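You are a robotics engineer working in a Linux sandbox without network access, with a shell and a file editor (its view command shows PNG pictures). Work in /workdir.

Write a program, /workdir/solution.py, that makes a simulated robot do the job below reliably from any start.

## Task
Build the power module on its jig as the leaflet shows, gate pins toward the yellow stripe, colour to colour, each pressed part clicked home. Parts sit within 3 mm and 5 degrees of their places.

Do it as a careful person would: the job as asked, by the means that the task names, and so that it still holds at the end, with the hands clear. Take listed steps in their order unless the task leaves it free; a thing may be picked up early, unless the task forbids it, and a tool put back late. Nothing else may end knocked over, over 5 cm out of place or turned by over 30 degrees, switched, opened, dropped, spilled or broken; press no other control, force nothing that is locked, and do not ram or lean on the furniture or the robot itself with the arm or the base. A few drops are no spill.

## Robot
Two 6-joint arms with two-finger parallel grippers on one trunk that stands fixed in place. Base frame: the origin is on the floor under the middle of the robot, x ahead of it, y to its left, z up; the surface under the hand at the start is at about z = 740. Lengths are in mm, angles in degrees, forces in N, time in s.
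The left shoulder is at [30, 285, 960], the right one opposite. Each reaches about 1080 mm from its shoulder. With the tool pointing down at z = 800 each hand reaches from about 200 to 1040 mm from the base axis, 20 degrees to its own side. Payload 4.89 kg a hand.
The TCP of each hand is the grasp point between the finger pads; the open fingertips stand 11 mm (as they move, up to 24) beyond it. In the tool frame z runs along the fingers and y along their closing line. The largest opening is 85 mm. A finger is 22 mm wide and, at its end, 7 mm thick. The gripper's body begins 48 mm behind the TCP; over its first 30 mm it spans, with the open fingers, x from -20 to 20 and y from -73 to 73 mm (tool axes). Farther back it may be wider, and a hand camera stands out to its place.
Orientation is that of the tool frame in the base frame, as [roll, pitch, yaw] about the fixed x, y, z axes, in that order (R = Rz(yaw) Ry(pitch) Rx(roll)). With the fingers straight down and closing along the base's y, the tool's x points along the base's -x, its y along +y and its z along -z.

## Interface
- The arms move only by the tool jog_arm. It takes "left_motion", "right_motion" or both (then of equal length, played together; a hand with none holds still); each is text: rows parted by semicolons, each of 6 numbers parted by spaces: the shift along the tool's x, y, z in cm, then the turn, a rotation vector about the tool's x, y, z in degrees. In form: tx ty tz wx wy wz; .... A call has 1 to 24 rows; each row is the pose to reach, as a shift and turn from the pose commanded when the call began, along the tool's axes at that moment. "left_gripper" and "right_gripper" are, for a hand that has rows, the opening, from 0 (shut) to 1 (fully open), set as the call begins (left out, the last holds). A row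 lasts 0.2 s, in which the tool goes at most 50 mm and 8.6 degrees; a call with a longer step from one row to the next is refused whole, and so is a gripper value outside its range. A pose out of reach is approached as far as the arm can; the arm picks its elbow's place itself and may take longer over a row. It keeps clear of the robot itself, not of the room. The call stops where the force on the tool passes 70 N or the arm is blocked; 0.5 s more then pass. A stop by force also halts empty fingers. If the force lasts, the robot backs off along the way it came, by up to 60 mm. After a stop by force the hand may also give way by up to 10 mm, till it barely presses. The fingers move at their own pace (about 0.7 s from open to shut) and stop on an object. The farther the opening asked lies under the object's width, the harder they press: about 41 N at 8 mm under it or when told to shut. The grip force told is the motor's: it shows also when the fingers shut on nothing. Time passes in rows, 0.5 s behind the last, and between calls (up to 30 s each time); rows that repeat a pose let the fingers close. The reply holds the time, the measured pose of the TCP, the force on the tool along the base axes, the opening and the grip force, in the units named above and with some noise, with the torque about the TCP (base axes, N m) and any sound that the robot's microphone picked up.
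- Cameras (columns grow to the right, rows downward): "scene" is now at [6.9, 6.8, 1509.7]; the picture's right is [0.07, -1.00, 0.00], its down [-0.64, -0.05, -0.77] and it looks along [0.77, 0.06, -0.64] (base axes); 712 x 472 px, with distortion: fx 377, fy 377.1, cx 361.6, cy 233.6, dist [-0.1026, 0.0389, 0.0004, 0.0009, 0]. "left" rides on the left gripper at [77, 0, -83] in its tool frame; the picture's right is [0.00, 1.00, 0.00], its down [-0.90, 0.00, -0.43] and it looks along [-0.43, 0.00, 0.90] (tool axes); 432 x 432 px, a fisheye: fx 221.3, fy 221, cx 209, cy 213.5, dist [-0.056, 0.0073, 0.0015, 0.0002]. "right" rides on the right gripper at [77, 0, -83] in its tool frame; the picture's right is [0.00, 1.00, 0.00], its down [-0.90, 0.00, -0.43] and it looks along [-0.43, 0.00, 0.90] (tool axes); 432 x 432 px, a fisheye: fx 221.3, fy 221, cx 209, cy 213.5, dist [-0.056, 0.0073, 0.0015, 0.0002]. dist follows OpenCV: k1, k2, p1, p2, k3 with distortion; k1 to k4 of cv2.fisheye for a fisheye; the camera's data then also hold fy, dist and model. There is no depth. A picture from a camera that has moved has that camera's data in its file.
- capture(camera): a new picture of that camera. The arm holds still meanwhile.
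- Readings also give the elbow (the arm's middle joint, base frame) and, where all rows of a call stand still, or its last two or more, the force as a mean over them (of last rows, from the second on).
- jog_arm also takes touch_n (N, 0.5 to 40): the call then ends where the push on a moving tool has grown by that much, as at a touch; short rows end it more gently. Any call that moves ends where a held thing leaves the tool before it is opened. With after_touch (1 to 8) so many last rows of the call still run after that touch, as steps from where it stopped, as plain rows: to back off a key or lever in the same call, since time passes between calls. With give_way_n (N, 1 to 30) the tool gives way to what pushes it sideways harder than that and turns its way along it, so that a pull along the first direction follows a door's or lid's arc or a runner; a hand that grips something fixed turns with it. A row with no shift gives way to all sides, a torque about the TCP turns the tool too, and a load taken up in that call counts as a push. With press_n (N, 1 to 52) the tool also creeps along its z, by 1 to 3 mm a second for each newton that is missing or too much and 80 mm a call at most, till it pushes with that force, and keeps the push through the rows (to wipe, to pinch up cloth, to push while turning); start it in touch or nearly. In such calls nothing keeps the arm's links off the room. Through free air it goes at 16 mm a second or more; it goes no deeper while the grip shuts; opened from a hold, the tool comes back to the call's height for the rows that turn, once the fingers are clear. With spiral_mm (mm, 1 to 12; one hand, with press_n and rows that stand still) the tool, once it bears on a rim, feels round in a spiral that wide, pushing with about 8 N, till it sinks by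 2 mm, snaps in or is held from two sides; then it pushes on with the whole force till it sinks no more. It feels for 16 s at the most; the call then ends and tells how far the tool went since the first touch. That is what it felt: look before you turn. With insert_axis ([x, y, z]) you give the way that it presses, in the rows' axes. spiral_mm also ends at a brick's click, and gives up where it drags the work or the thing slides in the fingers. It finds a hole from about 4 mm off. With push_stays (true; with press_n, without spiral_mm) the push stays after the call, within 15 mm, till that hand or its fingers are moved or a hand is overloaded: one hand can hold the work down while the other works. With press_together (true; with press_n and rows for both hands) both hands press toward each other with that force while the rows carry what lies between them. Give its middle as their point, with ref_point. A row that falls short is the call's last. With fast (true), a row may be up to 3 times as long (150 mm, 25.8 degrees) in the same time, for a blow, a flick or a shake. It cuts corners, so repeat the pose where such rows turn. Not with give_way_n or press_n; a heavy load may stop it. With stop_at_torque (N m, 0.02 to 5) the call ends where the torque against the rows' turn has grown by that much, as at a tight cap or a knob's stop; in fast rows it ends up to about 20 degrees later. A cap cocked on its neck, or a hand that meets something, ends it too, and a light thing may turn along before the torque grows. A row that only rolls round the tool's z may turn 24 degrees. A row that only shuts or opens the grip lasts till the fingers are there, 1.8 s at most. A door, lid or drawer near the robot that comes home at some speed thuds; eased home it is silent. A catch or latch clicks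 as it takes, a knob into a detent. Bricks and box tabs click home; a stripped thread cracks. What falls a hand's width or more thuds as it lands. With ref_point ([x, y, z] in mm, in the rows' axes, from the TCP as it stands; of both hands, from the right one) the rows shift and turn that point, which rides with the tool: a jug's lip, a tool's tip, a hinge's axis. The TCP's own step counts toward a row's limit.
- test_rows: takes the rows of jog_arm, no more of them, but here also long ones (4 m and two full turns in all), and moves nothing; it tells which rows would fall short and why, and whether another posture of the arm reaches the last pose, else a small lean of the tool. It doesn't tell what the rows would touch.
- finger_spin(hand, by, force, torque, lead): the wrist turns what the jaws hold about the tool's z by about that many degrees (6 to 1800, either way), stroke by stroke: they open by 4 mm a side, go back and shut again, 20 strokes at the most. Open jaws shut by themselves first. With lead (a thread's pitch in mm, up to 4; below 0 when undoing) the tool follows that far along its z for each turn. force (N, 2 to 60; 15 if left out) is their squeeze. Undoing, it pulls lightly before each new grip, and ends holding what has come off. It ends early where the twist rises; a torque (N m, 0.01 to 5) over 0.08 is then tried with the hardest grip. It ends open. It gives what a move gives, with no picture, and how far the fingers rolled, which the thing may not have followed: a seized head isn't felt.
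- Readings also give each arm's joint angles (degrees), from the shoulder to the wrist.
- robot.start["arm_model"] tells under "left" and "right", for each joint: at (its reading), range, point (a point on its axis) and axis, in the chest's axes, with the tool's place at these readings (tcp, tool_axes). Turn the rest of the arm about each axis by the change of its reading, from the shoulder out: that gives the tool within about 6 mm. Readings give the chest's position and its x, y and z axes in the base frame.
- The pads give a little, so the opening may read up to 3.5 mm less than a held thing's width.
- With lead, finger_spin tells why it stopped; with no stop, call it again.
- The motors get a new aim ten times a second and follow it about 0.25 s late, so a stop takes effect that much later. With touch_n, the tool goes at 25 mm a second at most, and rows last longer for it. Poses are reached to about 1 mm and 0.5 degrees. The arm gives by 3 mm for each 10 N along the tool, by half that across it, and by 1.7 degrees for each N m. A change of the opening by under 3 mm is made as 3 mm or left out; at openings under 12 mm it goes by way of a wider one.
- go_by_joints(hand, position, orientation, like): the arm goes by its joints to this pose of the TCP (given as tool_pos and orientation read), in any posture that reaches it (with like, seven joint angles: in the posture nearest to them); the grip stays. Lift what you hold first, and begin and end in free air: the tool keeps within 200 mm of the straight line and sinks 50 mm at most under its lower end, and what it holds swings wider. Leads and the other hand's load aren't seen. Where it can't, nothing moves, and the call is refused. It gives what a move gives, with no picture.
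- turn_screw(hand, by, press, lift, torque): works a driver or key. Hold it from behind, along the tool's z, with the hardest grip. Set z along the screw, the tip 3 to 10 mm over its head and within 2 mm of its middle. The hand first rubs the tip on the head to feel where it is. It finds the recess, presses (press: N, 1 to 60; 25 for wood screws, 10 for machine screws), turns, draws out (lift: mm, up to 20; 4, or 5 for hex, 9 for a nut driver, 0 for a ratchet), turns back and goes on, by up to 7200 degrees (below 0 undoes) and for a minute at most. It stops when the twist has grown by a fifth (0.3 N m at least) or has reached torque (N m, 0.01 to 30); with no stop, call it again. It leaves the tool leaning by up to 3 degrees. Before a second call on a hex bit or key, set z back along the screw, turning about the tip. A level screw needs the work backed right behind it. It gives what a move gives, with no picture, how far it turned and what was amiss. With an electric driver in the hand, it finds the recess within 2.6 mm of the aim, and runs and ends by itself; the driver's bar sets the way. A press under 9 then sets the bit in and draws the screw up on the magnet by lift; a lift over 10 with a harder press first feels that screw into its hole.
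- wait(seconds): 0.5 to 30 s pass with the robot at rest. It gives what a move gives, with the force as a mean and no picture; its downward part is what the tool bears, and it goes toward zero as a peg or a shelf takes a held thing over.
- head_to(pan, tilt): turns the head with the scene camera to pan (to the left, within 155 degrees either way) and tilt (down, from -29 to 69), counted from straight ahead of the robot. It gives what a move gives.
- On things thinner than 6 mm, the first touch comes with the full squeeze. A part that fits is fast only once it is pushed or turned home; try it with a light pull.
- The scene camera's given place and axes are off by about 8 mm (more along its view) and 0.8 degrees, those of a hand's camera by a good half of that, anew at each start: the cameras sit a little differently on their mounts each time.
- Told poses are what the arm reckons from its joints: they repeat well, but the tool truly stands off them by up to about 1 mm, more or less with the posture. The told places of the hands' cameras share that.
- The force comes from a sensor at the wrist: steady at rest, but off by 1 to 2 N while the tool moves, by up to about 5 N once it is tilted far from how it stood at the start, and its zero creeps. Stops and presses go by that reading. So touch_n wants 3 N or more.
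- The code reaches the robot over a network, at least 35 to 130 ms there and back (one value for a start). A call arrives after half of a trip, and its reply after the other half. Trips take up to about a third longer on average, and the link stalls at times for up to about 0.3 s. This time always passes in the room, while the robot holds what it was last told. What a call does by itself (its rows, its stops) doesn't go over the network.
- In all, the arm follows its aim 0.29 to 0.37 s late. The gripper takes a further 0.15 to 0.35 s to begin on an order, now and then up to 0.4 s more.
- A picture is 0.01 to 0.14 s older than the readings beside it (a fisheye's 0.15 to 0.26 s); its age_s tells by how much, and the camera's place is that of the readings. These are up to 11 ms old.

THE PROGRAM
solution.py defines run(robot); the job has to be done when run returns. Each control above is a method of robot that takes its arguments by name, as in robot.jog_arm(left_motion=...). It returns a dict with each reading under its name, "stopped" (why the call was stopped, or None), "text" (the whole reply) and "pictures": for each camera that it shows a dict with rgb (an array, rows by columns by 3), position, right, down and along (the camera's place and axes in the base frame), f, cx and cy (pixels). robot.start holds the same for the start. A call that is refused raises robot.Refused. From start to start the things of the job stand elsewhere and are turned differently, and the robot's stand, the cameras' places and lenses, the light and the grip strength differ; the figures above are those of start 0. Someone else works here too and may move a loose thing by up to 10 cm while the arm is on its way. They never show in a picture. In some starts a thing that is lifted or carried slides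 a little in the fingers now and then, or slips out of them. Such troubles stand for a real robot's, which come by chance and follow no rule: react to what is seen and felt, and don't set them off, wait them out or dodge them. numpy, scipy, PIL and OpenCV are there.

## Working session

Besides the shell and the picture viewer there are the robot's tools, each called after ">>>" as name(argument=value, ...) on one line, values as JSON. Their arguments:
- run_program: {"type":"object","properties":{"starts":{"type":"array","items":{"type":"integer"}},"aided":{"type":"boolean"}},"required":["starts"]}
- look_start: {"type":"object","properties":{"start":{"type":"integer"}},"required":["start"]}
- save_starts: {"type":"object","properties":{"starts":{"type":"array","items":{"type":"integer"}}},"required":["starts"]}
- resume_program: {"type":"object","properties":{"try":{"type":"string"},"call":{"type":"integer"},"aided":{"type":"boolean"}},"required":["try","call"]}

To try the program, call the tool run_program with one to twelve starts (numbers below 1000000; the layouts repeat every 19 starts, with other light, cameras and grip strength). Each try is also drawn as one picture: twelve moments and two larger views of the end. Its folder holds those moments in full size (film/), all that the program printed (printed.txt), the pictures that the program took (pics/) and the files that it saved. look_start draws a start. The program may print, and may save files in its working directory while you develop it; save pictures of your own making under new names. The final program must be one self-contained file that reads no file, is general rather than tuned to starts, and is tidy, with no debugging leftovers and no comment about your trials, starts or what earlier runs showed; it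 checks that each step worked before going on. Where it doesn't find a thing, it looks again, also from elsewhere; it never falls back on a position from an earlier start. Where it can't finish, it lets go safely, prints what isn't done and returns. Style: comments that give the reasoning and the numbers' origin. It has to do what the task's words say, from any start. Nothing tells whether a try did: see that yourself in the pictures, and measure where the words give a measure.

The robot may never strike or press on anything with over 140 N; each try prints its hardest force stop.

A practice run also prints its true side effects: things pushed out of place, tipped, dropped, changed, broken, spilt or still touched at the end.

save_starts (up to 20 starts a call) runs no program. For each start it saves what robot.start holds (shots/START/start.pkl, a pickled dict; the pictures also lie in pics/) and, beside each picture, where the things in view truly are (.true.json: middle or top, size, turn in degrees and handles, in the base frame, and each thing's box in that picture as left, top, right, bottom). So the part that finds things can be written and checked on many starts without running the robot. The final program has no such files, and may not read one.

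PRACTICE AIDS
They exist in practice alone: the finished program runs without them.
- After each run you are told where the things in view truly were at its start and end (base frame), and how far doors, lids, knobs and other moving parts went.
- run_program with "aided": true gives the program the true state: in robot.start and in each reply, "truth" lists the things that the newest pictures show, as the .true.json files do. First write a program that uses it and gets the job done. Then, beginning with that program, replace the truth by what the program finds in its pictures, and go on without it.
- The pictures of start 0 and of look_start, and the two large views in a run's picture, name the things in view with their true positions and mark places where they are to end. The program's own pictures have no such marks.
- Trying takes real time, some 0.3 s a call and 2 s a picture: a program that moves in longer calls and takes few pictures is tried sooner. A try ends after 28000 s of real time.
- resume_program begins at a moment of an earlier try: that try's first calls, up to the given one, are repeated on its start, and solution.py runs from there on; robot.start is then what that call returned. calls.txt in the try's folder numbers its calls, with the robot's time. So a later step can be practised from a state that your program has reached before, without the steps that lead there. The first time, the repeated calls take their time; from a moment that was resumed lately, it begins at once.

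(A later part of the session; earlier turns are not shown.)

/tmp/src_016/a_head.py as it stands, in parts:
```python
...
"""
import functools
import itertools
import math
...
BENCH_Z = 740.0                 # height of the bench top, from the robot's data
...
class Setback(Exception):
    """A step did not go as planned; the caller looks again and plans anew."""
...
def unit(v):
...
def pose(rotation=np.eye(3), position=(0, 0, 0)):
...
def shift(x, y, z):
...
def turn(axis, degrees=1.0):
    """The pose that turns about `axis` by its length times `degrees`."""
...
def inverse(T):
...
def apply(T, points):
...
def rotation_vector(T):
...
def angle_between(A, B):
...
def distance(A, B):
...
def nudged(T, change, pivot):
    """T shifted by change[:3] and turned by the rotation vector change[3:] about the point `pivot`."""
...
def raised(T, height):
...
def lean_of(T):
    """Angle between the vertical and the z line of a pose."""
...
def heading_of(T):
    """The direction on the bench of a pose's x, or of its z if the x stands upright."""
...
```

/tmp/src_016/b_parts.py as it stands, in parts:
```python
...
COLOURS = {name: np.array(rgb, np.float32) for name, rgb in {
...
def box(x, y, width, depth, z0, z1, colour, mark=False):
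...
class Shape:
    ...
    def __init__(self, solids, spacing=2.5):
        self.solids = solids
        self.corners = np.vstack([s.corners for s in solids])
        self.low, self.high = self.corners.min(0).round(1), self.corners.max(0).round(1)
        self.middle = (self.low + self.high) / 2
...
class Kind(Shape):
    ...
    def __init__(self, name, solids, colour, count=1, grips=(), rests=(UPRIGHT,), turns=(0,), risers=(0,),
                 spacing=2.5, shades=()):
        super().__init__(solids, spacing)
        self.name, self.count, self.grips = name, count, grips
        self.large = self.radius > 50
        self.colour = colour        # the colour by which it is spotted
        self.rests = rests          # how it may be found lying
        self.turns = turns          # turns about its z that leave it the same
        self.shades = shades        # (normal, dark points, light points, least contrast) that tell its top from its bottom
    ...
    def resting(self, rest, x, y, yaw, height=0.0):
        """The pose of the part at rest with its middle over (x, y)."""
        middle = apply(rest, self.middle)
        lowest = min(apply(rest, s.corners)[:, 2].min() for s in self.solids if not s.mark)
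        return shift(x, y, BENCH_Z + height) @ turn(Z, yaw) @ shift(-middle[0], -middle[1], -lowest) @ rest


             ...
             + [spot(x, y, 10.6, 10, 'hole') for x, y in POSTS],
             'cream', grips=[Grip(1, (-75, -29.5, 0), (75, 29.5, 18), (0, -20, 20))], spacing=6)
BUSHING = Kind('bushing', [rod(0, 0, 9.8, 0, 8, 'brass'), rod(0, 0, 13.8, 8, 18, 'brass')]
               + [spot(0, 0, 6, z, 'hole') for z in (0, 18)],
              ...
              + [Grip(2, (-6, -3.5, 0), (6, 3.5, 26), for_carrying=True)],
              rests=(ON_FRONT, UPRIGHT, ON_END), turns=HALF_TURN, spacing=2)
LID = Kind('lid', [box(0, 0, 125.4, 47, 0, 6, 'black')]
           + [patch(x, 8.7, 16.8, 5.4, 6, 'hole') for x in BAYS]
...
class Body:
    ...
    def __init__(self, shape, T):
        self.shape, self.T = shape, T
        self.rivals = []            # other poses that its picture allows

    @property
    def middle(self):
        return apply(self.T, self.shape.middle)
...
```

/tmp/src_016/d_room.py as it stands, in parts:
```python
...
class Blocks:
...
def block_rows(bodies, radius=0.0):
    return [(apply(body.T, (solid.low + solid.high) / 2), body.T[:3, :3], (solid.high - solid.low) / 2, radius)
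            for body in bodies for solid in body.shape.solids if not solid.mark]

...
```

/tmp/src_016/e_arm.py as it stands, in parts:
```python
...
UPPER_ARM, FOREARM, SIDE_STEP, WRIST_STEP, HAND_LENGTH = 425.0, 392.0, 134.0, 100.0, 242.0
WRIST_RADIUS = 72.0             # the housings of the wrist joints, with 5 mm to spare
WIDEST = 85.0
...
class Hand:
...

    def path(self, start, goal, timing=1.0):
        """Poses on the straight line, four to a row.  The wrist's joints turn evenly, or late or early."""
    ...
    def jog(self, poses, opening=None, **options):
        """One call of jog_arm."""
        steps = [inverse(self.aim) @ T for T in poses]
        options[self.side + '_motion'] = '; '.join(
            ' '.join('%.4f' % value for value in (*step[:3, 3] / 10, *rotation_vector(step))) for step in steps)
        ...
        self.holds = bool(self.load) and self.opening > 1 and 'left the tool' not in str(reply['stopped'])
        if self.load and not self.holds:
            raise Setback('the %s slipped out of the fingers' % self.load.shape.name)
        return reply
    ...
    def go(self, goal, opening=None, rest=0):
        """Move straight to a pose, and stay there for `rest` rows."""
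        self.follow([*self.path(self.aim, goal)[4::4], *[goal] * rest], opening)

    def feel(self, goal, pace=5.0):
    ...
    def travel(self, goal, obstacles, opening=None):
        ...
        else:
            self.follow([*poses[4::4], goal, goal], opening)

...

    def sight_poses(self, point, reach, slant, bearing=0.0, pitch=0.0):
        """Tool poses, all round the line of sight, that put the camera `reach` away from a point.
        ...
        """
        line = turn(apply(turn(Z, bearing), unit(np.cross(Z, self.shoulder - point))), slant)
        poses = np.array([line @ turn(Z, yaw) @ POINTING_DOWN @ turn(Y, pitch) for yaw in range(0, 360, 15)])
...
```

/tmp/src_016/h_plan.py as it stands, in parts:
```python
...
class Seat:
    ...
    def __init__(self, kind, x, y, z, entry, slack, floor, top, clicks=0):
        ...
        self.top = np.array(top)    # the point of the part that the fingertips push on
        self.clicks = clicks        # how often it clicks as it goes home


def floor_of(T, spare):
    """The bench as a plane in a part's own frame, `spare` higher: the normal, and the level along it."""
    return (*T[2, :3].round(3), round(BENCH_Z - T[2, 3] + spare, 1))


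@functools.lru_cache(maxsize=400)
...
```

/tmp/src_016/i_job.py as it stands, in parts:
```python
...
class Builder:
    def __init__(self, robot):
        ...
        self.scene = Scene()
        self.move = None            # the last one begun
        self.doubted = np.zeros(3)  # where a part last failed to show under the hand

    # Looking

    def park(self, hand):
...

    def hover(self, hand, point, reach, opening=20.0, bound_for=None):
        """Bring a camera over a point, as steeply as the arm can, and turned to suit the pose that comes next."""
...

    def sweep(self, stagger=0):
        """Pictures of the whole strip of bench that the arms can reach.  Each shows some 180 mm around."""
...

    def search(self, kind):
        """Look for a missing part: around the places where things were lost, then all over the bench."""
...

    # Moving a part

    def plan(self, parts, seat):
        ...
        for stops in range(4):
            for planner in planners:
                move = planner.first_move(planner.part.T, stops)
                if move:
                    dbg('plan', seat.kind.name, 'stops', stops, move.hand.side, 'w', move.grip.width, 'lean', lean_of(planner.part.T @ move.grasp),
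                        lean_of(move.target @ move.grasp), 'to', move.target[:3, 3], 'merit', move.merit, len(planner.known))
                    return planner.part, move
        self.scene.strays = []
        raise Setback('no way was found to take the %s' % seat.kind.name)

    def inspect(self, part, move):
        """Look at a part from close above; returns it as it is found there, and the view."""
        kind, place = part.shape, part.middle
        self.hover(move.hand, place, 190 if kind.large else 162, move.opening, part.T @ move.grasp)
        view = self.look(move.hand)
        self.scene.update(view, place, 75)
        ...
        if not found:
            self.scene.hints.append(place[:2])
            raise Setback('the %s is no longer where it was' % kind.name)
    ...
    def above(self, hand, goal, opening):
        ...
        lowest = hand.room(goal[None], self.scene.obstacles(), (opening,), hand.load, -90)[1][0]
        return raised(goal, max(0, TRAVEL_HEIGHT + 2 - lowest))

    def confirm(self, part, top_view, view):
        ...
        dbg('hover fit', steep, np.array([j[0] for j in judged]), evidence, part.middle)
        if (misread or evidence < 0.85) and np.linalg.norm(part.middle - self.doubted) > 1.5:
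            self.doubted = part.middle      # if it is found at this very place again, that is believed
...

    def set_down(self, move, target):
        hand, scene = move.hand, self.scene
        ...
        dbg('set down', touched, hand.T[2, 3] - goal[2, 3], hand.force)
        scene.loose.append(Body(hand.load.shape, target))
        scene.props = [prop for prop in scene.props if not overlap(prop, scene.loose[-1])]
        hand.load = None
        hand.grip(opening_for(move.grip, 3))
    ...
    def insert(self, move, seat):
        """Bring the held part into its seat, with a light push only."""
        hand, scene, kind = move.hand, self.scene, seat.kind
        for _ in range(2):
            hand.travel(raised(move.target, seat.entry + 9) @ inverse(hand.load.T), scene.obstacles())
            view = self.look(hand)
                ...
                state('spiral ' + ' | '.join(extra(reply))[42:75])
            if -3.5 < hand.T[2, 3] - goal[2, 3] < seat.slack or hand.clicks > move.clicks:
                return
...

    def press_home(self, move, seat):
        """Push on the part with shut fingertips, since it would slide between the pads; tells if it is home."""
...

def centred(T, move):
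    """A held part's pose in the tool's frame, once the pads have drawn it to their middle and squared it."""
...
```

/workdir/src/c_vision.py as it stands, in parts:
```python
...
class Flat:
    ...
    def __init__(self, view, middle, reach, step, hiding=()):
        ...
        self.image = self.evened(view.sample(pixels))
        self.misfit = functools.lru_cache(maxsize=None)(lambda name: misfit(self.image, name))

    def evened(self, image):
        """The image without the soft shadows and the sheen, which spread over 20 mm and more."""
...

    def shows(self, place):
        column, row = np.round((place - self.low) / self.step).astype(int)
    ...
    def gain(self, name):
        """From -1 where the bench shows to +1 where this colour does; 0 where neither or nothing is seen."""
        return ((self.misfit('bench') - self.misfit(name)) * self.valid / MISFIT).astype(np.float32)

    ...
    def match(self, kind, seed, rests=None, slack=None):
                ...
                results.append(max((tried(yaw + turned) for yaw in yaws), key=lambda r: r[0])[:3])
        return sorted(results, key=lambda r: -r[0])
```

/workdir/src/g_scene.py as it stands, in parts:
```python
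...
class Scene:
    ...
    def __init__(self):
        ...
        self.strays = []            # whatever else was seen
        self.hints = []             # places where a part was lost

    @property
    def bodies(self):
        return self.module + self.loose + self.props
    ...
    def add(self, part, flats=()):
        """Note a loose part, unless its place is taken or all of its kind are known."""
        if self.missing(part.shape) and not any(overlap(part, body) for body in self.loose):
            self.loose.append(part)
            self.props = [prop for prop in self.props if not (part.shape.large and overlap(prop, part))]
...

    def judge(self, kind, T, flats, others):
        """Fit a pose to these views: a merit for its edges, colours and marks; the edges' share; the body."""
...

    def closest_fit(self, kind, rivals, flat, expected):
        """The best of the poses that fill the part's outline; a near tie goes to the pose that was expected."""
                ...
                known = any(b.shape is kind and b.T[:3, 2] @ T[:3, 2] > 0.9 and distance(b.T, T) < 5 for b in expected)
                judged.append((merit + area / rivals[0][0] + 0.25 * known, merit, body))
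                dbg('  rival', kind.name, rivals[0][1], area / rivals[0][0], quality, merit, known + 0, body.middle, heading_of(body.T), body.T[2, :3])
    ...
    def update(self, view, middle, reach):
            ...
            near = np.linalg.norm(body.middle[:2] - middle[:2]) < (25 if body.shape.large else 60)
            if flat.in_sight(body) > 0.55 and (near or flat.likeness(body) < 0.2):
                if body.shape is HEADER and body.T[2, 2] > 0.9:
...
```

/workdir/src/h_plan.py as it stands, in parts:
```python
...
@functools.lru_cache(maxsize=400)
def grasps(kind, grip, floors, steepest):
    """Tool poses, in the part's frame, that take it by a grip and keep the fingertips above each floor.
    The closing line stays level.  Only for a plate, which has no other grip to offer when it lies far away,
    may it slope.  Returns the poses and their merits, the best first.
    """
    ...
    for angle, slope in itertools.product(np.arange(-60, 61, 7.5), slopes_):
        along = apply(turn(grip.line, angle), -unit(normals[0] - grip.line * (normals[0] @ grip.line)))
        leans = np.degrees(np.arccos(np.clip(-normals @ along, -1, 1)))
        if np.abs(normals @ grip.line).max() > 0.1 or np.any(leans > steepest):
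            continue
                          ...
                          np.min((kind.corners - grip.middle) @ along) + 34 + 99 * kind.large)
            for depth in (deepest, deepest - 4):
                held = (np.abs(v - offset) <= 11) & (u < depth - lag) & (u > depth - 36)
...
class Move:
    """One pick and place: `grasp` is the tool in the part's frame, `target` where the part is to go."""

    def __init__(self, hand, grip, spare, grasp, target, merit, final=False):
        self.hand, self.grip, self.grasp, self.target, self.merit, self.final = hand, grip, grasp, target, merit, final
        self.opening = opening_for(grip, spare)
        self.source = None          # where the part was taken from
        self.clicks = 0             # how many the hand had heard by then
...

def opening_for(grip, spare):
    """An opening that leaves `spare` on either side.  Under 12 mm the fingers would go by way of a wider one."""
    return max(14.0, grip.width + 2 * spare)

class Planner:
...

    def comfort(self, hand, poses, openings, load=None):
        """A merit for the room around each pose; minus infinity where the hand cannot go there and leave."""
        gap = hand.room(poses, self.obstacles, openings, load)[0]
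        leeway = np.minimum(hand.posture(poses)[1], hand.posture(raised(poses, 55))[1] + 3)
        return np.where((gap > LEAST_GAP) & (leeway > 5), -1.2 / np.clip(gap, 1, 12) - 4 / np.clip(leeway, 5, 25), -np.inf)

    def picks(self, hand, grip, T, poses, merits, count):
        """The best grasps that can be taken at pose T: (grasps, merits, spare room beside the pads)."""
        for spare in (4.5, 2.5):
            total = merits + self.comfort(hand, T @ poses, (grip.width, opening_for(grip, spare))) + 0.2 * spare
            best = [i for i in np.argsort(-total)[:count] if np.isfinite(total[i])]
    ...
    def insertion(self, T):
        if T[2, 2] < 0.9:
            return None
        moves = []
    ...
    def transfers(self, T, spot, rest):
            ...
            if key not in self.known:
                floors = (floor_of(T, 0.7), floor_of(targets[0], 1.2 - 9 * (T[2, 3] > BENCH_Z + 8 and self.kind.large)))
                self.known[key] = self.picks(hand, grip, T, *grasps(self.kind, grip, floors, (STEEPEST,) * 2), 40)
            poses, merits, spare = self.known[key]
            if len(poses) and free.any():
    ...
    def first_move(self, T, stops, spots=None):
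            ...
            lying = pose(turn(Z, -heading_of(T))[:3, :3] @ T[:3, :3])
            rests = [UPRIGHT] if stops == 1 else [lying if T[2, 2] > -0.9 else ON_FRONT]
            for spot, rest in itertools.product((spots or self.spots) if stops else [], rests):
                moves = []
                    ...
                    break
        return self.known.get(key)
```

View /tmp/a.png

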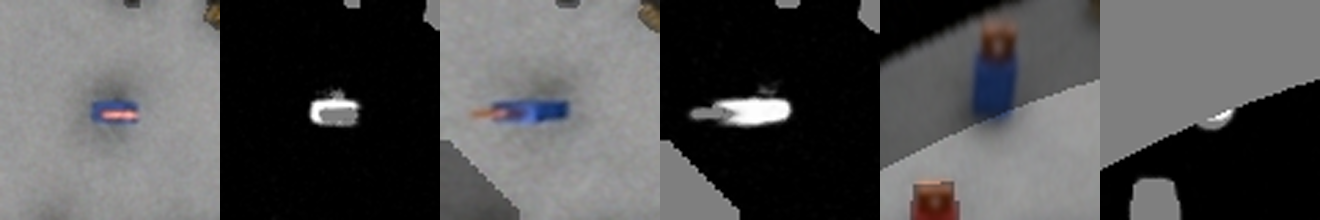

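```bash
cd /workdir; python - <<'E'
def edit(p,*pairs):
    s=open(p).read()
    for a,b in pairs:
        if isinstance(a,tuple):
            i=s.index(a[0]); j=s.index(a[1],i) if a[1] else len(s); s=s[:i]+b+s[j:]
        else:
            assert s.count(a)==1,(p,a,s.count(a)); s=s.replace(a,b)
    open(p,'w').write(s)
import inspect; open('dev/ed.py','w').write('''def edit(p,*pairs):
    p='/workdir/'+p; s=open(p).read()
    for a,b in pairs:
        if isinstance(a,tuple):
            i=s.index(a[0]); j=s.index(a[1],i) if a[1] else len(s); s=s[:i]+b+s[j:]
        else:
            assert s.count(a)==1,(p,a,s.count(a)); s=s.replace(a,b)
    open(p,'w').write(s)
''')
edit('src/b_parts.py',
("""        self.solids = solids
""","""        self.solids = solids
        self.blocks = [solid for solid in solids if not solid.mark]     # what a finger has to keep clear of
"""),
("spacing=2.5, shades=()):\n        super().__init__(solids, spacing)\n","spacing=2.5, shades=(), telltale=None, blocks=None):\n        super().__init__(solids, spacing)\n        self.blocks = blocks or self.blocks\n"),
("""        self.colour = colour        # the colour by which it is spotted
""","""        self.colour = colour        # the colour by which it is spotted
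        self.telltale = telltale    # a second colour that has to show, where the first could be a shadow
"""),
("""        middle = apply(rest, self.middle)
        lowest = min(apply(rest, s.corners)[:, 2].min() for s in self.solids if not s.mark)
        return shift(x, y, BENCH_Z + height) @ turn(Z, yaw) @ shift(-middle[0], -middle[1], -lowest) @ rest
""","""        middle, lowest = apply(rest, self.middle), apply(rest, self.corners)[:, 2].min()
        return shift(x, y, BENCH_Z + height) @ turn(Z, yaw) @ shift(-middle[0], -middle[1], -lowest) @ rest
"""),
("(0, -20, 20))], spacing=6)\nBUSHING","""(0, -20, 20))], spacing=6,
             blocks=[box(0, 27.85, 150, 3.3, 0, 18, None), box(0, -23.15, 150, 12.7, 0, 18, None)]
             + [box(side * x, 0, width, 59, 0, height, None) for side in (-1, 1)
                for x, width, height in ((PITCH / 2, 3.2, 18), (68.35, 13.3, 18), (87.75, 25.5, 10))])
BUSHING"""),
("rests=(ON_FRONT, UPRIGHT, ON_END), turns=HALF_TURN, spacing=2)\nLID","rests=(ON_FRONT, UPRIGHT, ON_END), turns=HALF_TURN, spacing=2, telltale='brass')\nLID"),
("""        self.rivals = []            # other poses that its picture allows
""","""        self.rivals = []            # other poses that its picture allows
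        self.surveyed = False       # whether it was measured from several sides
        self.askew = False          # whether it lies on anything but the bare bench
"""),
)
edit('src/d_room.py',("for body in bodies for solid in body.shape.solids if not solid.mark]","for body in bodies for solid in body.shape.blocks]"))
edit('src/c_vision.py',
("""        self.misfit = functools.lru_cache(maxsize=None)(lambda name: misfit(self.image, name))
""","""        self.misfit = functools.lru_cache(maxsize=None)(lambda name: misfit(self.image, name))
        self.unexpected = self.misfit('bench')
"""),
("""    def shows(self, place):""","""    def expect(self, bodies):
        \"\"\"Take these bodies into the background, so that a part on top of them shows by what it changes.\"\"\"
        names, labels = list(COLOURS), np.zeros_like(self.valid)
        for body in bodies:
            self.paint(labels, body, lambda solid: names.index(solid.colour or 'bench'))
        self.unexpected = np.min([np.where(cv2.dilate(np.uint8(labels == i), np.ones((3, 3))), self.misfit(names[i]), MISFIT)
                                  for i in np.unique(labels)], 0)
        return self

    def shows(self, place):"""),
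("""From -1 where the bench shows to +1""","""From -1 where the background shows to +1"""),
("((self.misfit('bench') - self.misfit(name)) * self.valid","((self.unexpected - self.misfit(name)) * self.valid"),
("""        return sorted(results, key=lambda r: -r[0])
""","""        return sorted(results, key=lambda r: -r[0])


# Search in all six freedoms, for a part that has fallen on something.

@functools.lru_cache(maxsize=None)
def surface(kind, count=70):
    \"\"\"Points on a part as it shows from its six sides: their places, their normals times their areas, their colours.\"\"\"
    random, size, rows = np.random.default_rng(0), kind.high - kind.low, []
    for normal in np.vstack([np.eye(3), -np.eye(3)]):
        eye, area = kind.middle + 5000 * normal, size.prod() / abs(size @ normal) / count
        rays = unit(random.uniform(kind.low, kind.high, (count, 3)) - eye)
        depths = np.array([trace(eye, rays, [Body(Shape([solid], 1e4), np.eye(4))])[0] for solid in kind.solids])
        for ray, depth, solid in zip(rays, depths.min(0), np.take(kind.solids, depths.argmin(0))):
            if np.isfinite(depth):
                weight = 4 if solid.colour == kind.telltale else 1
                rows.append((eye + depth * ray - kind.middle, normal * area * weight, list(COLOURS).index(solid.colour)))
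    return tuple(map(np.array, zip(*rows)))


def tumbled_pose(kind, flats, middle, reach, random):
    \"\"\"The pose in which a part explains most of what is unexpected in the views: a swarm of guesses closes in on it.\"\"\"
    points, normals, colours = surface(kind)
    gains = [np.array([flat.gain(name) if i in colours else flat.valid for i, name in enumerate(COLOURS)]) for flat in flats]

    def shown(flat, gain, places, colour):
        cells = np.clip(np.round(flat.cells(places)).astype(int), 0, len(flat.valid) - 1)
        return gain[colour, cells[..., 1], cells[..., 0]]

    # It begins at points that have the part's colour in every view, half of the guesses lying as the part can rest.
    places = random.uniform((*(middle[:2] - reach), BENCH_Z), (*(middle[:2] + reach), BENCH_Z + 75), (600000, 3))
    colour = list(COLOURS).index(kind.telltale or kind.colour)
    places = places[np.argsort(-sum(shown(flat, gain, places, colour) for flat, gain in zip(flats, gains)))[:3000]]
    rests = np.array([turn(Z, random.uniform(0, 360)) @ kind.rests[i % len(kind.rests)] for i in range(1500)])[:, :3, :3]
    turns = random.permutation(np.concatenate([rests, rests if kind.large else Rotation.random(1500, random).as_matrix()]))
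    for scale in 0.78 ** np.arange(14):
        places = places + random.normal(0, 0.3 * scale * kind.radius, places.shape) * (1, 1, 0.3 if kind.large else 1)
        turns = Rotation.from_rotvec(random.normal(0, 0.3 * scale, places.shape)).as_matrix() @ turns
        placed, score = places[:, None] + points @ turns.transpose(0, 2, 1), 0
        for flat, gain in zip(flats, gains):
            facing = np.einsum('nij,ni->nj', turns, unit(flat.view.eye - places)) @ normals.T
            score = score + np.sum(np.maximum(facing, 0) * shown(flat, gain, placed, colours), 1)
        score -= np.maximum(BENCH_Z - 2 - placed[..., 2].min(1), 0) * 20 * kind.radius      # not through the bench
        best = np.repeat(np.argsort(-score)[:200], 15)
        places, turns = places[best], turns[best]
    return pose(turns[0], places[0]) @ shift(*-kind.middle)
"""),
)
edit('src/g_scene.py',
("""        self.hints = []             # places where a part was lost
""","""        self.hints = []             # places where a part was lost
        self.doubts = []            # places where a part did not lie as it seemed to
        self.misses = []            # tool poses at which a grasp failed
"""),
("any(overlap(part, body) for body in self.loose):\n            self.loose.append(part)","any(overlap(part, body) for body in self.loose + self.module[:1]):\n            self.loose.append(part)"),
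(("    def judge(","    def closest_fit("),'''    def judge(self, kind, T, flats, others, spread=FLAT):
        """Fit a pose to these views: a merit for its edges, colours and marks; the edges' share; the body."""
        body = Body(kind, T)
        body.T, quality = fit(body, [flat.view for flat in flats], others, spread)
        looks = np.mean([flat.likeness(body) / 2 + shading(body, flat.view) / 4 for flat in flats])
        lacking = 0.6 - 3 * np.clip(np.mean([flat.likeness(body, kind.telltale) for flat in flats]), 0, 0.2)
        return quality + looks - lacking, quality, body

    def locate(self, kind, views, middle, reach):
        """Find a part in views from several sides, however it lies and whatever it lies on; None if it is not there."""
        flats = [Flat(view, middle, reach + kind.radius + 70, 1.0 + kind.large, [self.easel])
                 .expect(self.props + self.module + self.loose) for view in views]
        random, judged = np.random.default_rng(len(self.doubts)), []
        for _ in range(3):
            guess = tumbled_pose(kind, flats, middle, reach, random)
            flips = [(X, 0), (X, 180), (Y, 180), (Z, 180)] + [(axis, 90) for axis in np.eye(3) if not kind.large]
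            for axis, angle in flips:       # its outline may hardly tell one end from the other
                T = guess @ shift(*kind.middle) @ turn(axis, angle) @ shift(*-kind.middle)
                if np.mean([flat.likeness(Body(kind, T)) for flat in flats]) > 0.1:
                    judged.append(self.judge(kind, T, flats, self.bodies, FREE))
        merit, _, part = max(judged, key=lambda entry: entry[0], default=(0, 0, None))
        dbg('located', kind.name, np.sort([j[0] for j in judged])[::-1][:6], part and part.middle, part and part.T[2, :3])
        if merit < LIKELY or self.inside(part.middle) < -5:
            return None
        part.surveyed = part.askew = True
        for rest, height, yaw in itertools.product(kind.rests, kind.risers, range(0, 360, 90)):
            T = kind.resting(rest, *part.middle[:2], heading_of(part.T) + yaw, height)
            if abs(apply(T, kind.middle)[2] - part.middle[2]) < 3:
                level, _, body = self.judge(kind, T, flats, self.bodies)
                if level > merit - 0.05 * part.askew:
                    merit, part.T, part.askew = level, body.T, False
        dbg('   ->', merit, part.askew, part.middle, heading_of(part.T))
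        return part

'''),
("judged.append((merit + area / rivals[0][0] + 0.25 * known, merit, body))","judged.append((merit + 0.25 * known + area / rivals[0][0], merit + 0.25 * known, body))"),
("if flat.in_sight(body) > 0.55 and (near or flat.likeness(body) < 0.2):","if not body.askew and flat.in_sight(body) > (0.35 if near else 0.55) and (near or flat.likeness(body) < 0.2):"),
)
edit('src/e_arm.py',
("WRIST_RADIUS = 72.0","LONGEST = 813.5                 # the span of upper arm and forearm with the elbow bent by 10 degrees\nWRIST_RADIUS = 72.0"),
(("    def path(","    # Moves"),'''    def drawn_in(self, poses):
        """The poses, moved toward the shoulder as far as they lie beyond the arm's length."""
        end = self.posture(poses)[2][:, 2] - self.shoulder
        beyond = np.hypot(end[:, 0], end[:, 1]) - np.sqrt(LONGEST ** 2 - end[:, 2] ** 2)
        poses = poses.copy()
        poses[:, :2, 3] -= np.maximum(beyond, 0)[:, None] * unit(end[:, :2])
        return poses

    def path(self, start, goal, timing=1.0):
        """Poses along the straight line, four to a row.  The wrist's joints turn evenly, or late or early."""
        ends = self.posture(np.array([start, goal]))[0]
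        for rows in itertools.count(max(1, int(distance(start, goal) / ROW_LENGTH))):
            share = np.linspace(0, 1, 4 * rows + 1)[:, None]
            turned = share ** timing if timing >= 1 else 1 - (1 - share) ** (1 / timing)
            poses = np.tile(np.eye(4), (len(share), 1, 1))
            poses[:, :3, 3] = start[:3, 3] + share * (goal[:3, 3] - start[:3, 3])
            poses[:, :3, :3] = self.orientation(ends[0] + turned * (ends[1] - ends[0]))
            poses = self.drawn_in(poses)
            if all(angle_between(a, b) < ROW_TURN and distance(a, b) < ROW_LENGTH for a, b in zip(poses[::4], poses[4::4])):
                return poses

'''),
("""        self.follow([*self.path(self.aim, goal)[4::4], *[goal] * rest], opening)
""","""        poses = self.path(self.aim, goal)
        self.follow([*poses[4::4], *[poses[-1]] * rest], opening)

    def rise(self, height):
        \"\"\"Straight up, till the TCP is at least this high over the bench.\"\"\"
        if self.T[2, 3] < BENCH_Z + height - 2:
            self.go(raised(self.aim, BENCH_Z + height - self.T[2, 3]))
"""),
("            self.follow([*poses[4::4], goal, goal], opening)","            self.follow([*poses[4::4], poses[-1], poses[-1]], opening)"),
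("""        if self.load and not self.holds:
            raise Setback""","""        if self.load and not self.holds:        # the hand went on for some tenths of a second after the part fell
            way = (self.T - start)[:3, 3]
            self.load.T = inverse(self.T) @ shift(*-unit(way) * min(50, np.linalg.norm(way))) @ self.T @ self.load.T
            raise Setback"""),
("        steps = [inverse(self.aim) @ T for T in poses]\n","        start, steps = self.T, [inverse(self.aim) @ T for T in poses]\n"),
("""    def sight_poses(self""","""    def toward_shoulder(self, point, degrees, bearing=0.0):
        \"\"\"The turn that tips the vertical at a point toward the shoulder, or `bearing` beside it.\"\"\"
        return turn(apply(turn(Z, bearing), unit(np.cross(Z, self.shoulder - point))), degrees)

    def sight_poses(self"""),
("line = turn(apply(turn(Z, bearing), unit(np.cross(Z, self.shoulder - point))), slant)","line = self.toward_shoulder(point, slant, bearing)"),
)
edit('src/h_plan.py',
("def grasps(kind, grip, floors, steepest):","def grasps(kind, grip, floors, steepest, askew=False):"),
("""    may it slope.  Returns""","""    may it slope, and for a part that lies `askew` on the first floor.  Returns"""),
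("""        along = apply(turn(grip.line, angle), -unit(normals[0] - grip.line * (normals[0] @ grip.line)))
""","""        along = apply(turn(grip.line, angle), -unit(normals[0] - grip.line * (normals[0] @ grip.line)))
"""),
("if np.abs(normals @ grip.line).max() > 0.1 or np.any(leans > steepest):","if np.any(np.abs(normals @ grip.line) > (0.1 + 0.65 * askew, 0.1)) or np.any(leans > steepest):"),
("for depth in (deepest, deepest - 4):","for depth in deepest - np.array((0, 3, 5, 8, 11) if askew else (0, 4)):"),
("""    def __init__(self, hand, grip, spare, grasp, target, merit, final=False):""","""    def __init__(self, hand, grip, spare, grasp, target, merit, final=False):"""),
('''"""One pick and place: `grasp` is the tool in the part's frame, `target` where the part is to go."""''','''"""One pick and place: `grasp` is the tool in the part's frame, `target` where the part is to go.

    Without a grip, the part is dragged there under the shut fingertips.
    """'''),
(("        self.opening = opening_for(grip, spare)\n","\n\ndef opening_for"),"        self.opening = opening_for(grip, spare) if grip else 0.0\n"),
("""        leeway = np.minimum(hand.posture(poses)[1], hand.posture(raised(poses, 55))[1] + 3)
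""","""        # A leaning hand needs more leeway: a small turn of the part swings its wrist a long way.
        leeway = np.minimum(hand.posture(poses)[1] - 10 * (1 + poses[:, 2, 2]), hand.posture(raised(poses, 55))[1] + 3)
"""),
("""        for spare in (4.5, 2.5):
""","""        for miss in self.scene.misses:
            if distance(miss, T) < self.kind.radius + 40:
                merits = merits - 2 * (np.sum(((T @ poses)[:, :3, 1:3] * miss[:3, 1:3]).sum(1) ** 2, 1) > 1.95)
        for spare in (4.5, 2.5):
"""),
("""        if T[2, 2] < 0.9:
            return None""","""        if T[2, 2] < 0.9 or self.lies_askew(T):
            return None"""),
("""    def comfort(self""","""    def lies_askew(self, T):
        return self.part.askew and T is self.part.T

    def comfort(self"""),
("""                floors = (floor_of(T, 0.7), floor_of(targets[0], 1.2 - 9 * (T[2, 3] > BENCH_Z + 8 and self.kind.large)))
                self.known[key] = self.picks(hand, grip, T, *grasps(self.kind, grip, floors, (STEEPEST,) * 2), 40)
""","""                floors = (floor_of(T, 0.7), floor_of(targets[0], 1.2))
                self.known[key] = self.picks(
                    hand, grip, T, *grasps(self.kind, grip, floors, (STEEPEST,) * 2, self.lies_askew(T)), 40)
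"""),
("""            rests = [UPRIGHT] if stops == 1 else [lying if T[2, 2] > -0.9 else ON_FRONT]
""","""            rests = [UPRIGHT] if stops == 1 else self.kind.rests if self.lies_askew(T) else \\
                [lying if T[2, 2] > -0.9 else ON_FRONT]
"""),
("""        return self.known.get(key)
""","""        return self.known.get(key)

    def drag(self):
        \"\"\"A move that slides the part out into the open, or nearer, where no grasp can take it as it lies.\"\"\"
        part, own, slides = self.part, Blocks(block_rows([self.part])), []
        for heading in range(0, 360, 15):
            steps = np.outer(np.arange(4, 61, 4), apply(turn(Z, heading), X))
            gap = gaps(own.middles + steps[:, None] + 2 * Z, np.tile(own.axes, (len(steps), 1, 1, 1)), own.halves, own.radii,
                       self.obstacles)
            for step, free in zip(steps, np.minimum.accumulate(gap) > 0):
                end = part.middle + step
                if free and self.scene.inside(end) > min(40, self.scene.inside(part.middle)):
                    slides.append((self.elbow_room(end) - max(0, end[0] - 850) / 3, step))
        top = max((apply(part.T, solid.corners) for solid in self.kind.solids), key=lambda corners: corners[:, 2].max())
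        point = np.r_[top[:, :2].mean(0), top[:, 2].max()]
        tip = np.array([(x, y, fingertip(0)) for x in (-11, 11) for y in (-7.3, 7.3)])
        for _, step in sorted(slides, key=lambda slide: -slide[0])[:60:4]:
            moves = []
            for hand, lean, bearing, yaw in itertools.product(self.hands, (0, 15, 30, 40), (0, -30, 30), ANY_TURN):
                away = heading_of(hand.toward_shoulder(point, 90, bearing) @ turn(Y, -90))
                T = hand.toward_shoulder(point, lean, bearing) @ turn(Z, away + yaw) @ POINTING_DOWN
                corners = apply(T, tip)         # the lowest edge of the fingertips bears on the part
                T = shift(*point - corners[corners[:, 2] < corners[:, 2].min() + 0.1].mean(0)) @ T
                merit = self.comfort(hand, np.array([T, shift(*step / 2) @ T, shift(*step) @ T]), (0,)).min() - lean / 40
                moves.append(Move(hand, None, 0, inverse(part.T) @ T, shift(*step) @ part.T, merit))
            best = max(moves, key=lambda move: move.merit)
            if np.isfinite(best.merit):
                return best
        return None

    def elbow_room(self, point):
        \"\"\"The distance from a point to the nearest thing that is not below it, up to 60 mm.\"\"\"
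        blocks = self.obstacles
        local = np.einsum('fij,fi->fj', blocks.axes, point - blocks.middles)
        outside = np.einsum('fij,fj->fi', blocks.axes, local - np.clip(local, -blocks.halves, blocks.halves))
        return np.linalg.norm(outside[outside[:, 2] < 2], axis=1).min(initial=60)
"""),
)
E
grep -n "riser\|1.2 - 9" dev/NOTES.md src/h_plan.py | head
```

```text
(no output)
```

```bash
cd /workdir; python - <<'E'
exec(open('dev/ed.py').read())
edit('src/h_plan.py',
("floors = (floor_of(T, 0.7), floor_of(targets[0], 1.2))","""# A plate from its block is gripped deeply and let go 8 mm over the bench: it is too thin for the tips.
                floors = (floor_of(T, 0.7), floor_of(targets[0], 1.2 - 9 * (self.kind.risers[0] > 0 and T[2, 3] > BENCH_Z + 8)))"""),
("away = heading_of(hand.toward_shoulder(point, 90, bearing) @ turn(Y, -90))","away = math.degrees(math.atan2(*(hand.shoulder - point)[1::-1])) + bearing"),
("""        self.clicks = clicks        # how often it clicks as it goes home
""","""        self.clicks = clicks        # how often it clicks as it goes home

    def holds(self, T, jig):
        \"\"\"Whether a part at pose T sits in this place, though perhaps not yet pressed home.\"\"\"
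        offset = inverse(jig @ self.offset) @ T
        turned = 0 if self.kind is BUSHING else min(angle_between(offset, turn(Z, angle)) for angle in self.kind.turns)
        return np.hypot(*offset[:2, 3]) < 2.5 and -3 < offset[2, 3] < self.slack and offset[2, 2] > 0.98 and turned < 10
"""),
)
edit('src/i_job.py',
(("        self.move = None            # the last one begun","    # Looking"),"""        self.move = None            # the last one begun
        self.source = None          # where its part was taken from
        self.placed = None          # the part that has been let go in its seat, till it is pressed home

"""),
(("    def hover(","    def sweep("),'''    def hover(self, hand, point, reach, opening=20.0, bound_for=None, slant=0, bearing=0):
        """Bring a camera over a point, as near to that slant as the arm can, and turned to suit the next pose."""
        self.use(hand)
        obstacles = self.scene.obstacles()
        for more in range(0, 49 - slant, 8):
            poses = hand.sight_poses(np.r_[point[:2], BENCH_Z], reach + more, slant + more, bearing)
            gap, lowest = hand.room(poses, obstacles, (opening,))
            poses = poses[(gap > 10) & (lowest > TRAVEL_HEIGHT + 2)]
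            if len(poses) > 3:
                effort = hand.effort(poses) + (0 if bound_for is None else 1.5 * hand.effort(poses, bound_for))
                return hand.travel(poses[np.argmin(effort)], obstacles, opening)
        raise Setback('the %s hand cannot look at %s' % (hand.side, np.round(point[:2])))

    def nearer_hand(self, point):
        return self.hands[int(point[1] < 0)]

'''),
(("    def search(","    # Moving a part"),'''    def survey(self, kind, point, reach):
        """Look for a part from three sides, which also finds it askew or on top of the module."""
        hand, views = self.nearer_hand(point), []
        for choices in ((-80, -50, -25), (0,), (80, 50, 25)):
            for bearing in choices:
                with contextlib.suppress(Setback):
                    self.hover(hand, point, 190 + reach / 3, slant=28 * (bearing != 0), bearing=bearing)
                    views.append(self.look(hand))
                    break
        part = self.scene.locate(kind, views, point, reach) if len(views) > 1 else None
        if part and reach > 60:     # the rim of a wide search is seen poorly
            return self.survey(kind, part.middle, 30)
        if part:
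            self.scene.loose.append(part)
            self.scene.strays = [stray for stray in self.scene.strays if not overlap(stray, part)]

    def scan(self, kind, point):
        """Look for parts that lie on the bench around a point."""
        point = np.clip(point[:2], (650, -520), (955, 620))
        self.hover(self.nearer_hand(point), point, 260)
        view = self.look(self.nearer_hand(point))
        self.scene.update(view, view.eye, 190)

    def search(self, kind):
        """Look for a missing part: where things were lost, on the module, all over the bench, then at what is odd."""
        scene = self.scene
        hints, scene.hints = scene.hints[::-1], []
        around = [hint[:2] + step for hint in hints for step in ((-70, 70), (-70, -70))]
        grid = [(x, y + stagger) for stagger in (0, 125) for y in range(-450, 551, 250) for x in (735, 955)]
        looks = itertools.chain(
            [(self.scan, hint) for hint in hints], [(self.survey, hint, 110) for hint in hints],
            [(self.scan, point) for point in around], [(self.survey, scene.module[0].middle, 130)],
            ((self.scan, np.array(point)) for point in grid),
            ((self.survey, stray.middle, 40) for _ in range(1) for stray in list(scene.strays)))
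        for look, *where in looks:
            look(kind, *where)
            if not scene.missing(kind):
                return
        raise Setback('a %s is nowhere to be seen' % kind.name)

'''),
(("        self.scene.strays = []\n        raise Setback('no way","    def inspect("),'''        for planner in planners:
            move = planner.drag()
            if move:
                dbg('plan drag', move.hand.side, planner.part.middle, (move.target - planner.part.T)[:3, 3], lean_of(planner.part.T @ move.grasp))
                return planner.part, move
        self.scene.strays = []
        self.doubt(parts[0], 'no way was found to take the %s')

    def doubt(self, part, complaint):
        """Give up the move; the part will be measured anew, from several sides."""
        self.scene.doubts.append(part.middle)
        raise Setback(complaint % part.shape.name)

'''),
("self.scene.hints.append(place[:2])","self.scene.hints.append(place)"),
("return raised(goal, max(0, TRAVEL_HEIGHT + 2 - lowest))","return raised(goal, max(15, TRAVEL_HEIGHT + 2 - lowest))"),
(("        if (misread or evidence < 0.85)","    def set_down("),'''        if misread or evidence < 0.85:
            self.doubt(part, 'the %s does not lie as it seemed to')

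    def pick(self, part, move, top_view):
        """Take a part.  The pads give, so the opening may read 3.5 mm less than its width."""
        hand, scene, width = move.hand, self.scene, move.grip.width
        self.use(hand)
        hand.travel(self.above(hand, backed(part.T @ move.grasp, 12), width), scene.obstacles(), move.opening)
        if not part.surveyed:
            self.confirm(part, top_view, self.look(hand))
        goal = part.T @ move.grasp
        touched = hand.feel(backed(goal, 12)) or hand.feel(goal, 2.5)
        dbg('at grasp', touched, (inverse(goal) @ hand.T)[:3, 3], rotation_vector(inverse(goal) @ hand.T))
        arrived = distance(hand.T, goal) < 3
        if arrived:
            hand.grip(0)
        if not (arrived and max(1.0, width - 3.5) < hand.opening < width + 1.5):
            dbg('opening', hand.opening, width)
            hand.grip(move.opening)
            hand.go(backed(hand.aim, 15))
            scene.misses.append(goal)
            self.doubt(part, 'the fingers did not get hold of the %s as they should')
        hand.load = Body(part.shape, centred(inverse(hand.T) @ part.T, move))
        scene.loose.remove(part)
        self.source = None if part.askew else part.T
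        if part.T[2, 3] > BENCH_Z + 8 and part.shape.large and not part.askew:
            scene.props.append(plain_block(raised(part.T, BENCH_Z - part.T[2, 3]), *(part.shape.high - part.shape.low)[:2], 12))

    def drag(self, part, move):
        """Slide a part along under the fingertips.  The arm gives 0.3 mm for each newton: 1.5 mm make about 5 N."""
        hand, start, end = move.hand, part.T @ move.grasp, move.target @ move.grasp
        self.use(hand)
        hand.travel(self.above(hand, start, 0), self.scene.obstacles(), 0)
        if not (hand.feel(raised(start, 8)) or hand.feel(raised(start, -4), 1.5)):
            self.doubt(part, 'the fingertips missed the %s')
        start, way = raised(hand.aim, -1.5), (end - start)[:3, 3]
        hand.follow([shift(*share * way) @ start for share in np.r_[0, np.linspace(0, 1, 20), 1]])
        hand.go(raised(hand.aim, 30))
        part.T, part.surveyed = move.target, False
        if part.askew:
            self.doubt(part, 'the %s had to be pushed aside')

'''),
("""        scene.loose.append(Body(hand.load.shape, target))
        scene.props = [prop for prop in scene.props if not overlap(prop, scene.loose[-1])]
""","""        scene.loose.append(Body(hand.load.shape, target))
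        scene.props = [prop for prop in scene.props if not overlap(prop, scene.loose[-1])]
"""),
("        hand, scene, kind = move.hand, self.scene, seat.kind\n        for _ in range(2):","        hand, scene, kind = move.hand, self.scene, seat.kind\n        clicks = hand.clicks\n        for _ in range(2):"),
("hand.clicks > move.clicks:","hand.clicks > clicks:"),
(("    def press_home(","def centred("),'''    def press_home(self, hand, seat, clicks):
        """Push on the placed part with shut fingertips, since it would slide between the pads; tells if it is home."""
        place, goals, leans = self.placed.T, [], []
        yaws = (90, 270) if seat.kind is HEADER else ANY_TURN       # the fingers' flat side passes beside its pins
        for angle, yaw, lean in itertools.product(seat.kind.turns[:2], yaws, range(0, 19, 3)):
            T = place @ turn(Z, angle) @ shift(*seat.top) @ turn(Z, yaw) @ POINTING_DOWN
            tipped = rotation_vector(hand.toward_shoulder(T[:3, 3], lean))
            goals.append(nudged(T, np.r_[0, 0, 0, tipped], T[:3, 3]) @ shift(0, 0, -fingertip(0)))
            leans.append(lean)
        goals = np.array(goals)
        gap = hand.room(goals, self.scene.obstacles(without=self.placed), (0,))[0]
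        best = np.argmin(hand.effort(goals) + 40 * np.array(leans) - 60 * np.clip(gap, 0, 4) + 9999 * (gap < 0))
        goal = goals[best]
        hand.rise(100)
        hand.go(raised(goal, hand.aim[2, 3] - goal[2, 3]), 0, rest=3)
        for force, aside in ((30, 0), (50, 0.8), (50, -0.8)) if seat.clicks else ((6, 0), (15, 0)):
            aim = shift(*aside * place[:3, 1]) @ goal
            hand.go(raised(aim, 12), rest=1)
            touched = hand.feel(raised(aim, -4), 2)
            before = hand.T[2, 3] - goal[2, 3]
            if touched and hand.T[2, 3] - goal[2, 3] < seat.slack + 1:
                hand.jog([hand.aim] * 8, press_n=force)
            height = hand.T[2, 3] - goal[2, 3]
            dbg('   press', force, touched, before, height, hand.force, 'lean', leans[best], gap[best], 'clicks', self.clicks - clicks)
            hand.go(raised(hand.aim, 30))
            if touched and abs(height) < 1.8 and self.clicks >= clicks + seat.clicks:
                return True
        return touched and abs(height) < 1.0        # all the way down under the hardest push, though no click was heard

    @property
    def clicks(self):
        return sum(hand.clicks for hand in self.hands)

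    def recover(self):
        """Get back to empty hands, high over the bench.  A part that is still held is set down again."""
        for hand in self.hands:
            if hand.load and hand.holds:
                self.set_down(self.move, self.move.target if self.source is None else self.source)
            elif hand.load:
                self.scene.hints.append(apply(hand.T @ hand.load.T, hand.load.shape.middle))
                hand.load = None
            hand.rise(90)

    def find(self, kind):
        """Clear up what was lost or doubted, and return the parts of a kind that may be taken next."""
        scene = self.scene
        for part in [body for body in scene.loose if any(math.dist(body.middle, place) < 10 for place in scene.doubts)]:
            scene.doubts = [place for place in scene.doubts if math.dist(part.middle, place) >= 10]
            scene.loose.remove(part)
            self.survey(part.shape, part.middle, 45)
            if scene.missing(part.shape):
                scene.hints.append(part.middle)
        if scene.missing(kind):
            self.search(kind)
        parts = [body for body in scene.loose if body.shape is kind]
        return [body for body in parts if body.askew] or parts      # a fallen one may be in the way of the others

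    def advance(self, seat):
        """One move toward filling a seat; returns the hand that is to press the part, if it is in."""
        scene, parts, view = self.scene, self.find(seat.kind), None
        if parts[0].askew and seat.holds(parts[0].T, scene.module[0].T):    # it fell right into its place
            hand, place = self.nearer_hand(parts[0].middle), scene.module[0].T @ seat.offset
            self.hover(hand, place[:3, 3], 200)
            place = self.locate_module(self.look(hand)) @ place
            scene.loose.remove(parts[0])
            return self.settle(hand, Body(seat.kind, place))
        part, move = self.plan(parts, seat)
        for _ in range(0 if part.surveyed else 2):
            hand = move.hand
            part, view = self.inspect(part, move)
            part, move = self.plan([part], seat)
            if move.hand is hand:
                break
        if not move.grip:
            return self.drag(part, move)
        self.move = move
        self.pick(part, move, view)
        if not move.final:
            return self.set_down(move, move.target)
        self.insert(move, seat)
        move.hand.load = None
        move.hand.grip(opening_for(move.grip, 2.5))
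        return self.settle(move.hand, Body(seat.kind, move.target))

    def settle(self, hand, part):
        self.placed = part
        self.scene.module.append(part)
        return hand

    def fit_part(self, seat):
        """Fill a seat.  A part may need four moves; the other rounds are for mishaps."""
        clicks, hand = self.clicks, None
        for _ in range(16):
            try:
                self.recover()
                hand = hand or self.advance(seat)
                if hand and self.press_home(hand, seat, clicks):
                    return
                if hand:
                    hand = None
                    self.scene.loose.append(self.scene.module.pop())
                    self.doubt(self.placed, 'the %s is not home')
            except Setback as setback:
                print(setback)
        raise Setback('the %s could not be fitted' % seat.kind.name)


def backed(T, height):
    """A tool pose raised, but along the pads' faces if they are not upright."""
    return shift(*height * unit(Z - T[:3, 1] * T[2, 1])) @ T


'''),
)
edit('src/a_head.py',("import functools\n","import contextlib\nimport functools\n"))
E
sed -n '/def set_down/,/# Fitting/p' src/i_job.py
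```

```text
    def set_down(self, move, target):
        hand, scene = move.hand, self.scene
        goal = target @ inverse(hand.load.T)
        hand.travel(self.above(hand, goal, hand.opening), scene.obstacles())
        touched = hand.feel(raised(goal, 9)) or hand.feel(raised(goal, -3), 1.2)
        dbg('set down', touched, hand.T[2, 3] - goal[2, 3], hand.force)
        scene.loose.append(Body(hand.load.shape, target))
        scene.props = [prop for prop in scene.props if not overlap(prop, scene.loose[-1])]
        hand.load = None
        hand.grip(opening_for(move.grip, 3))

    # Fitting a part
```

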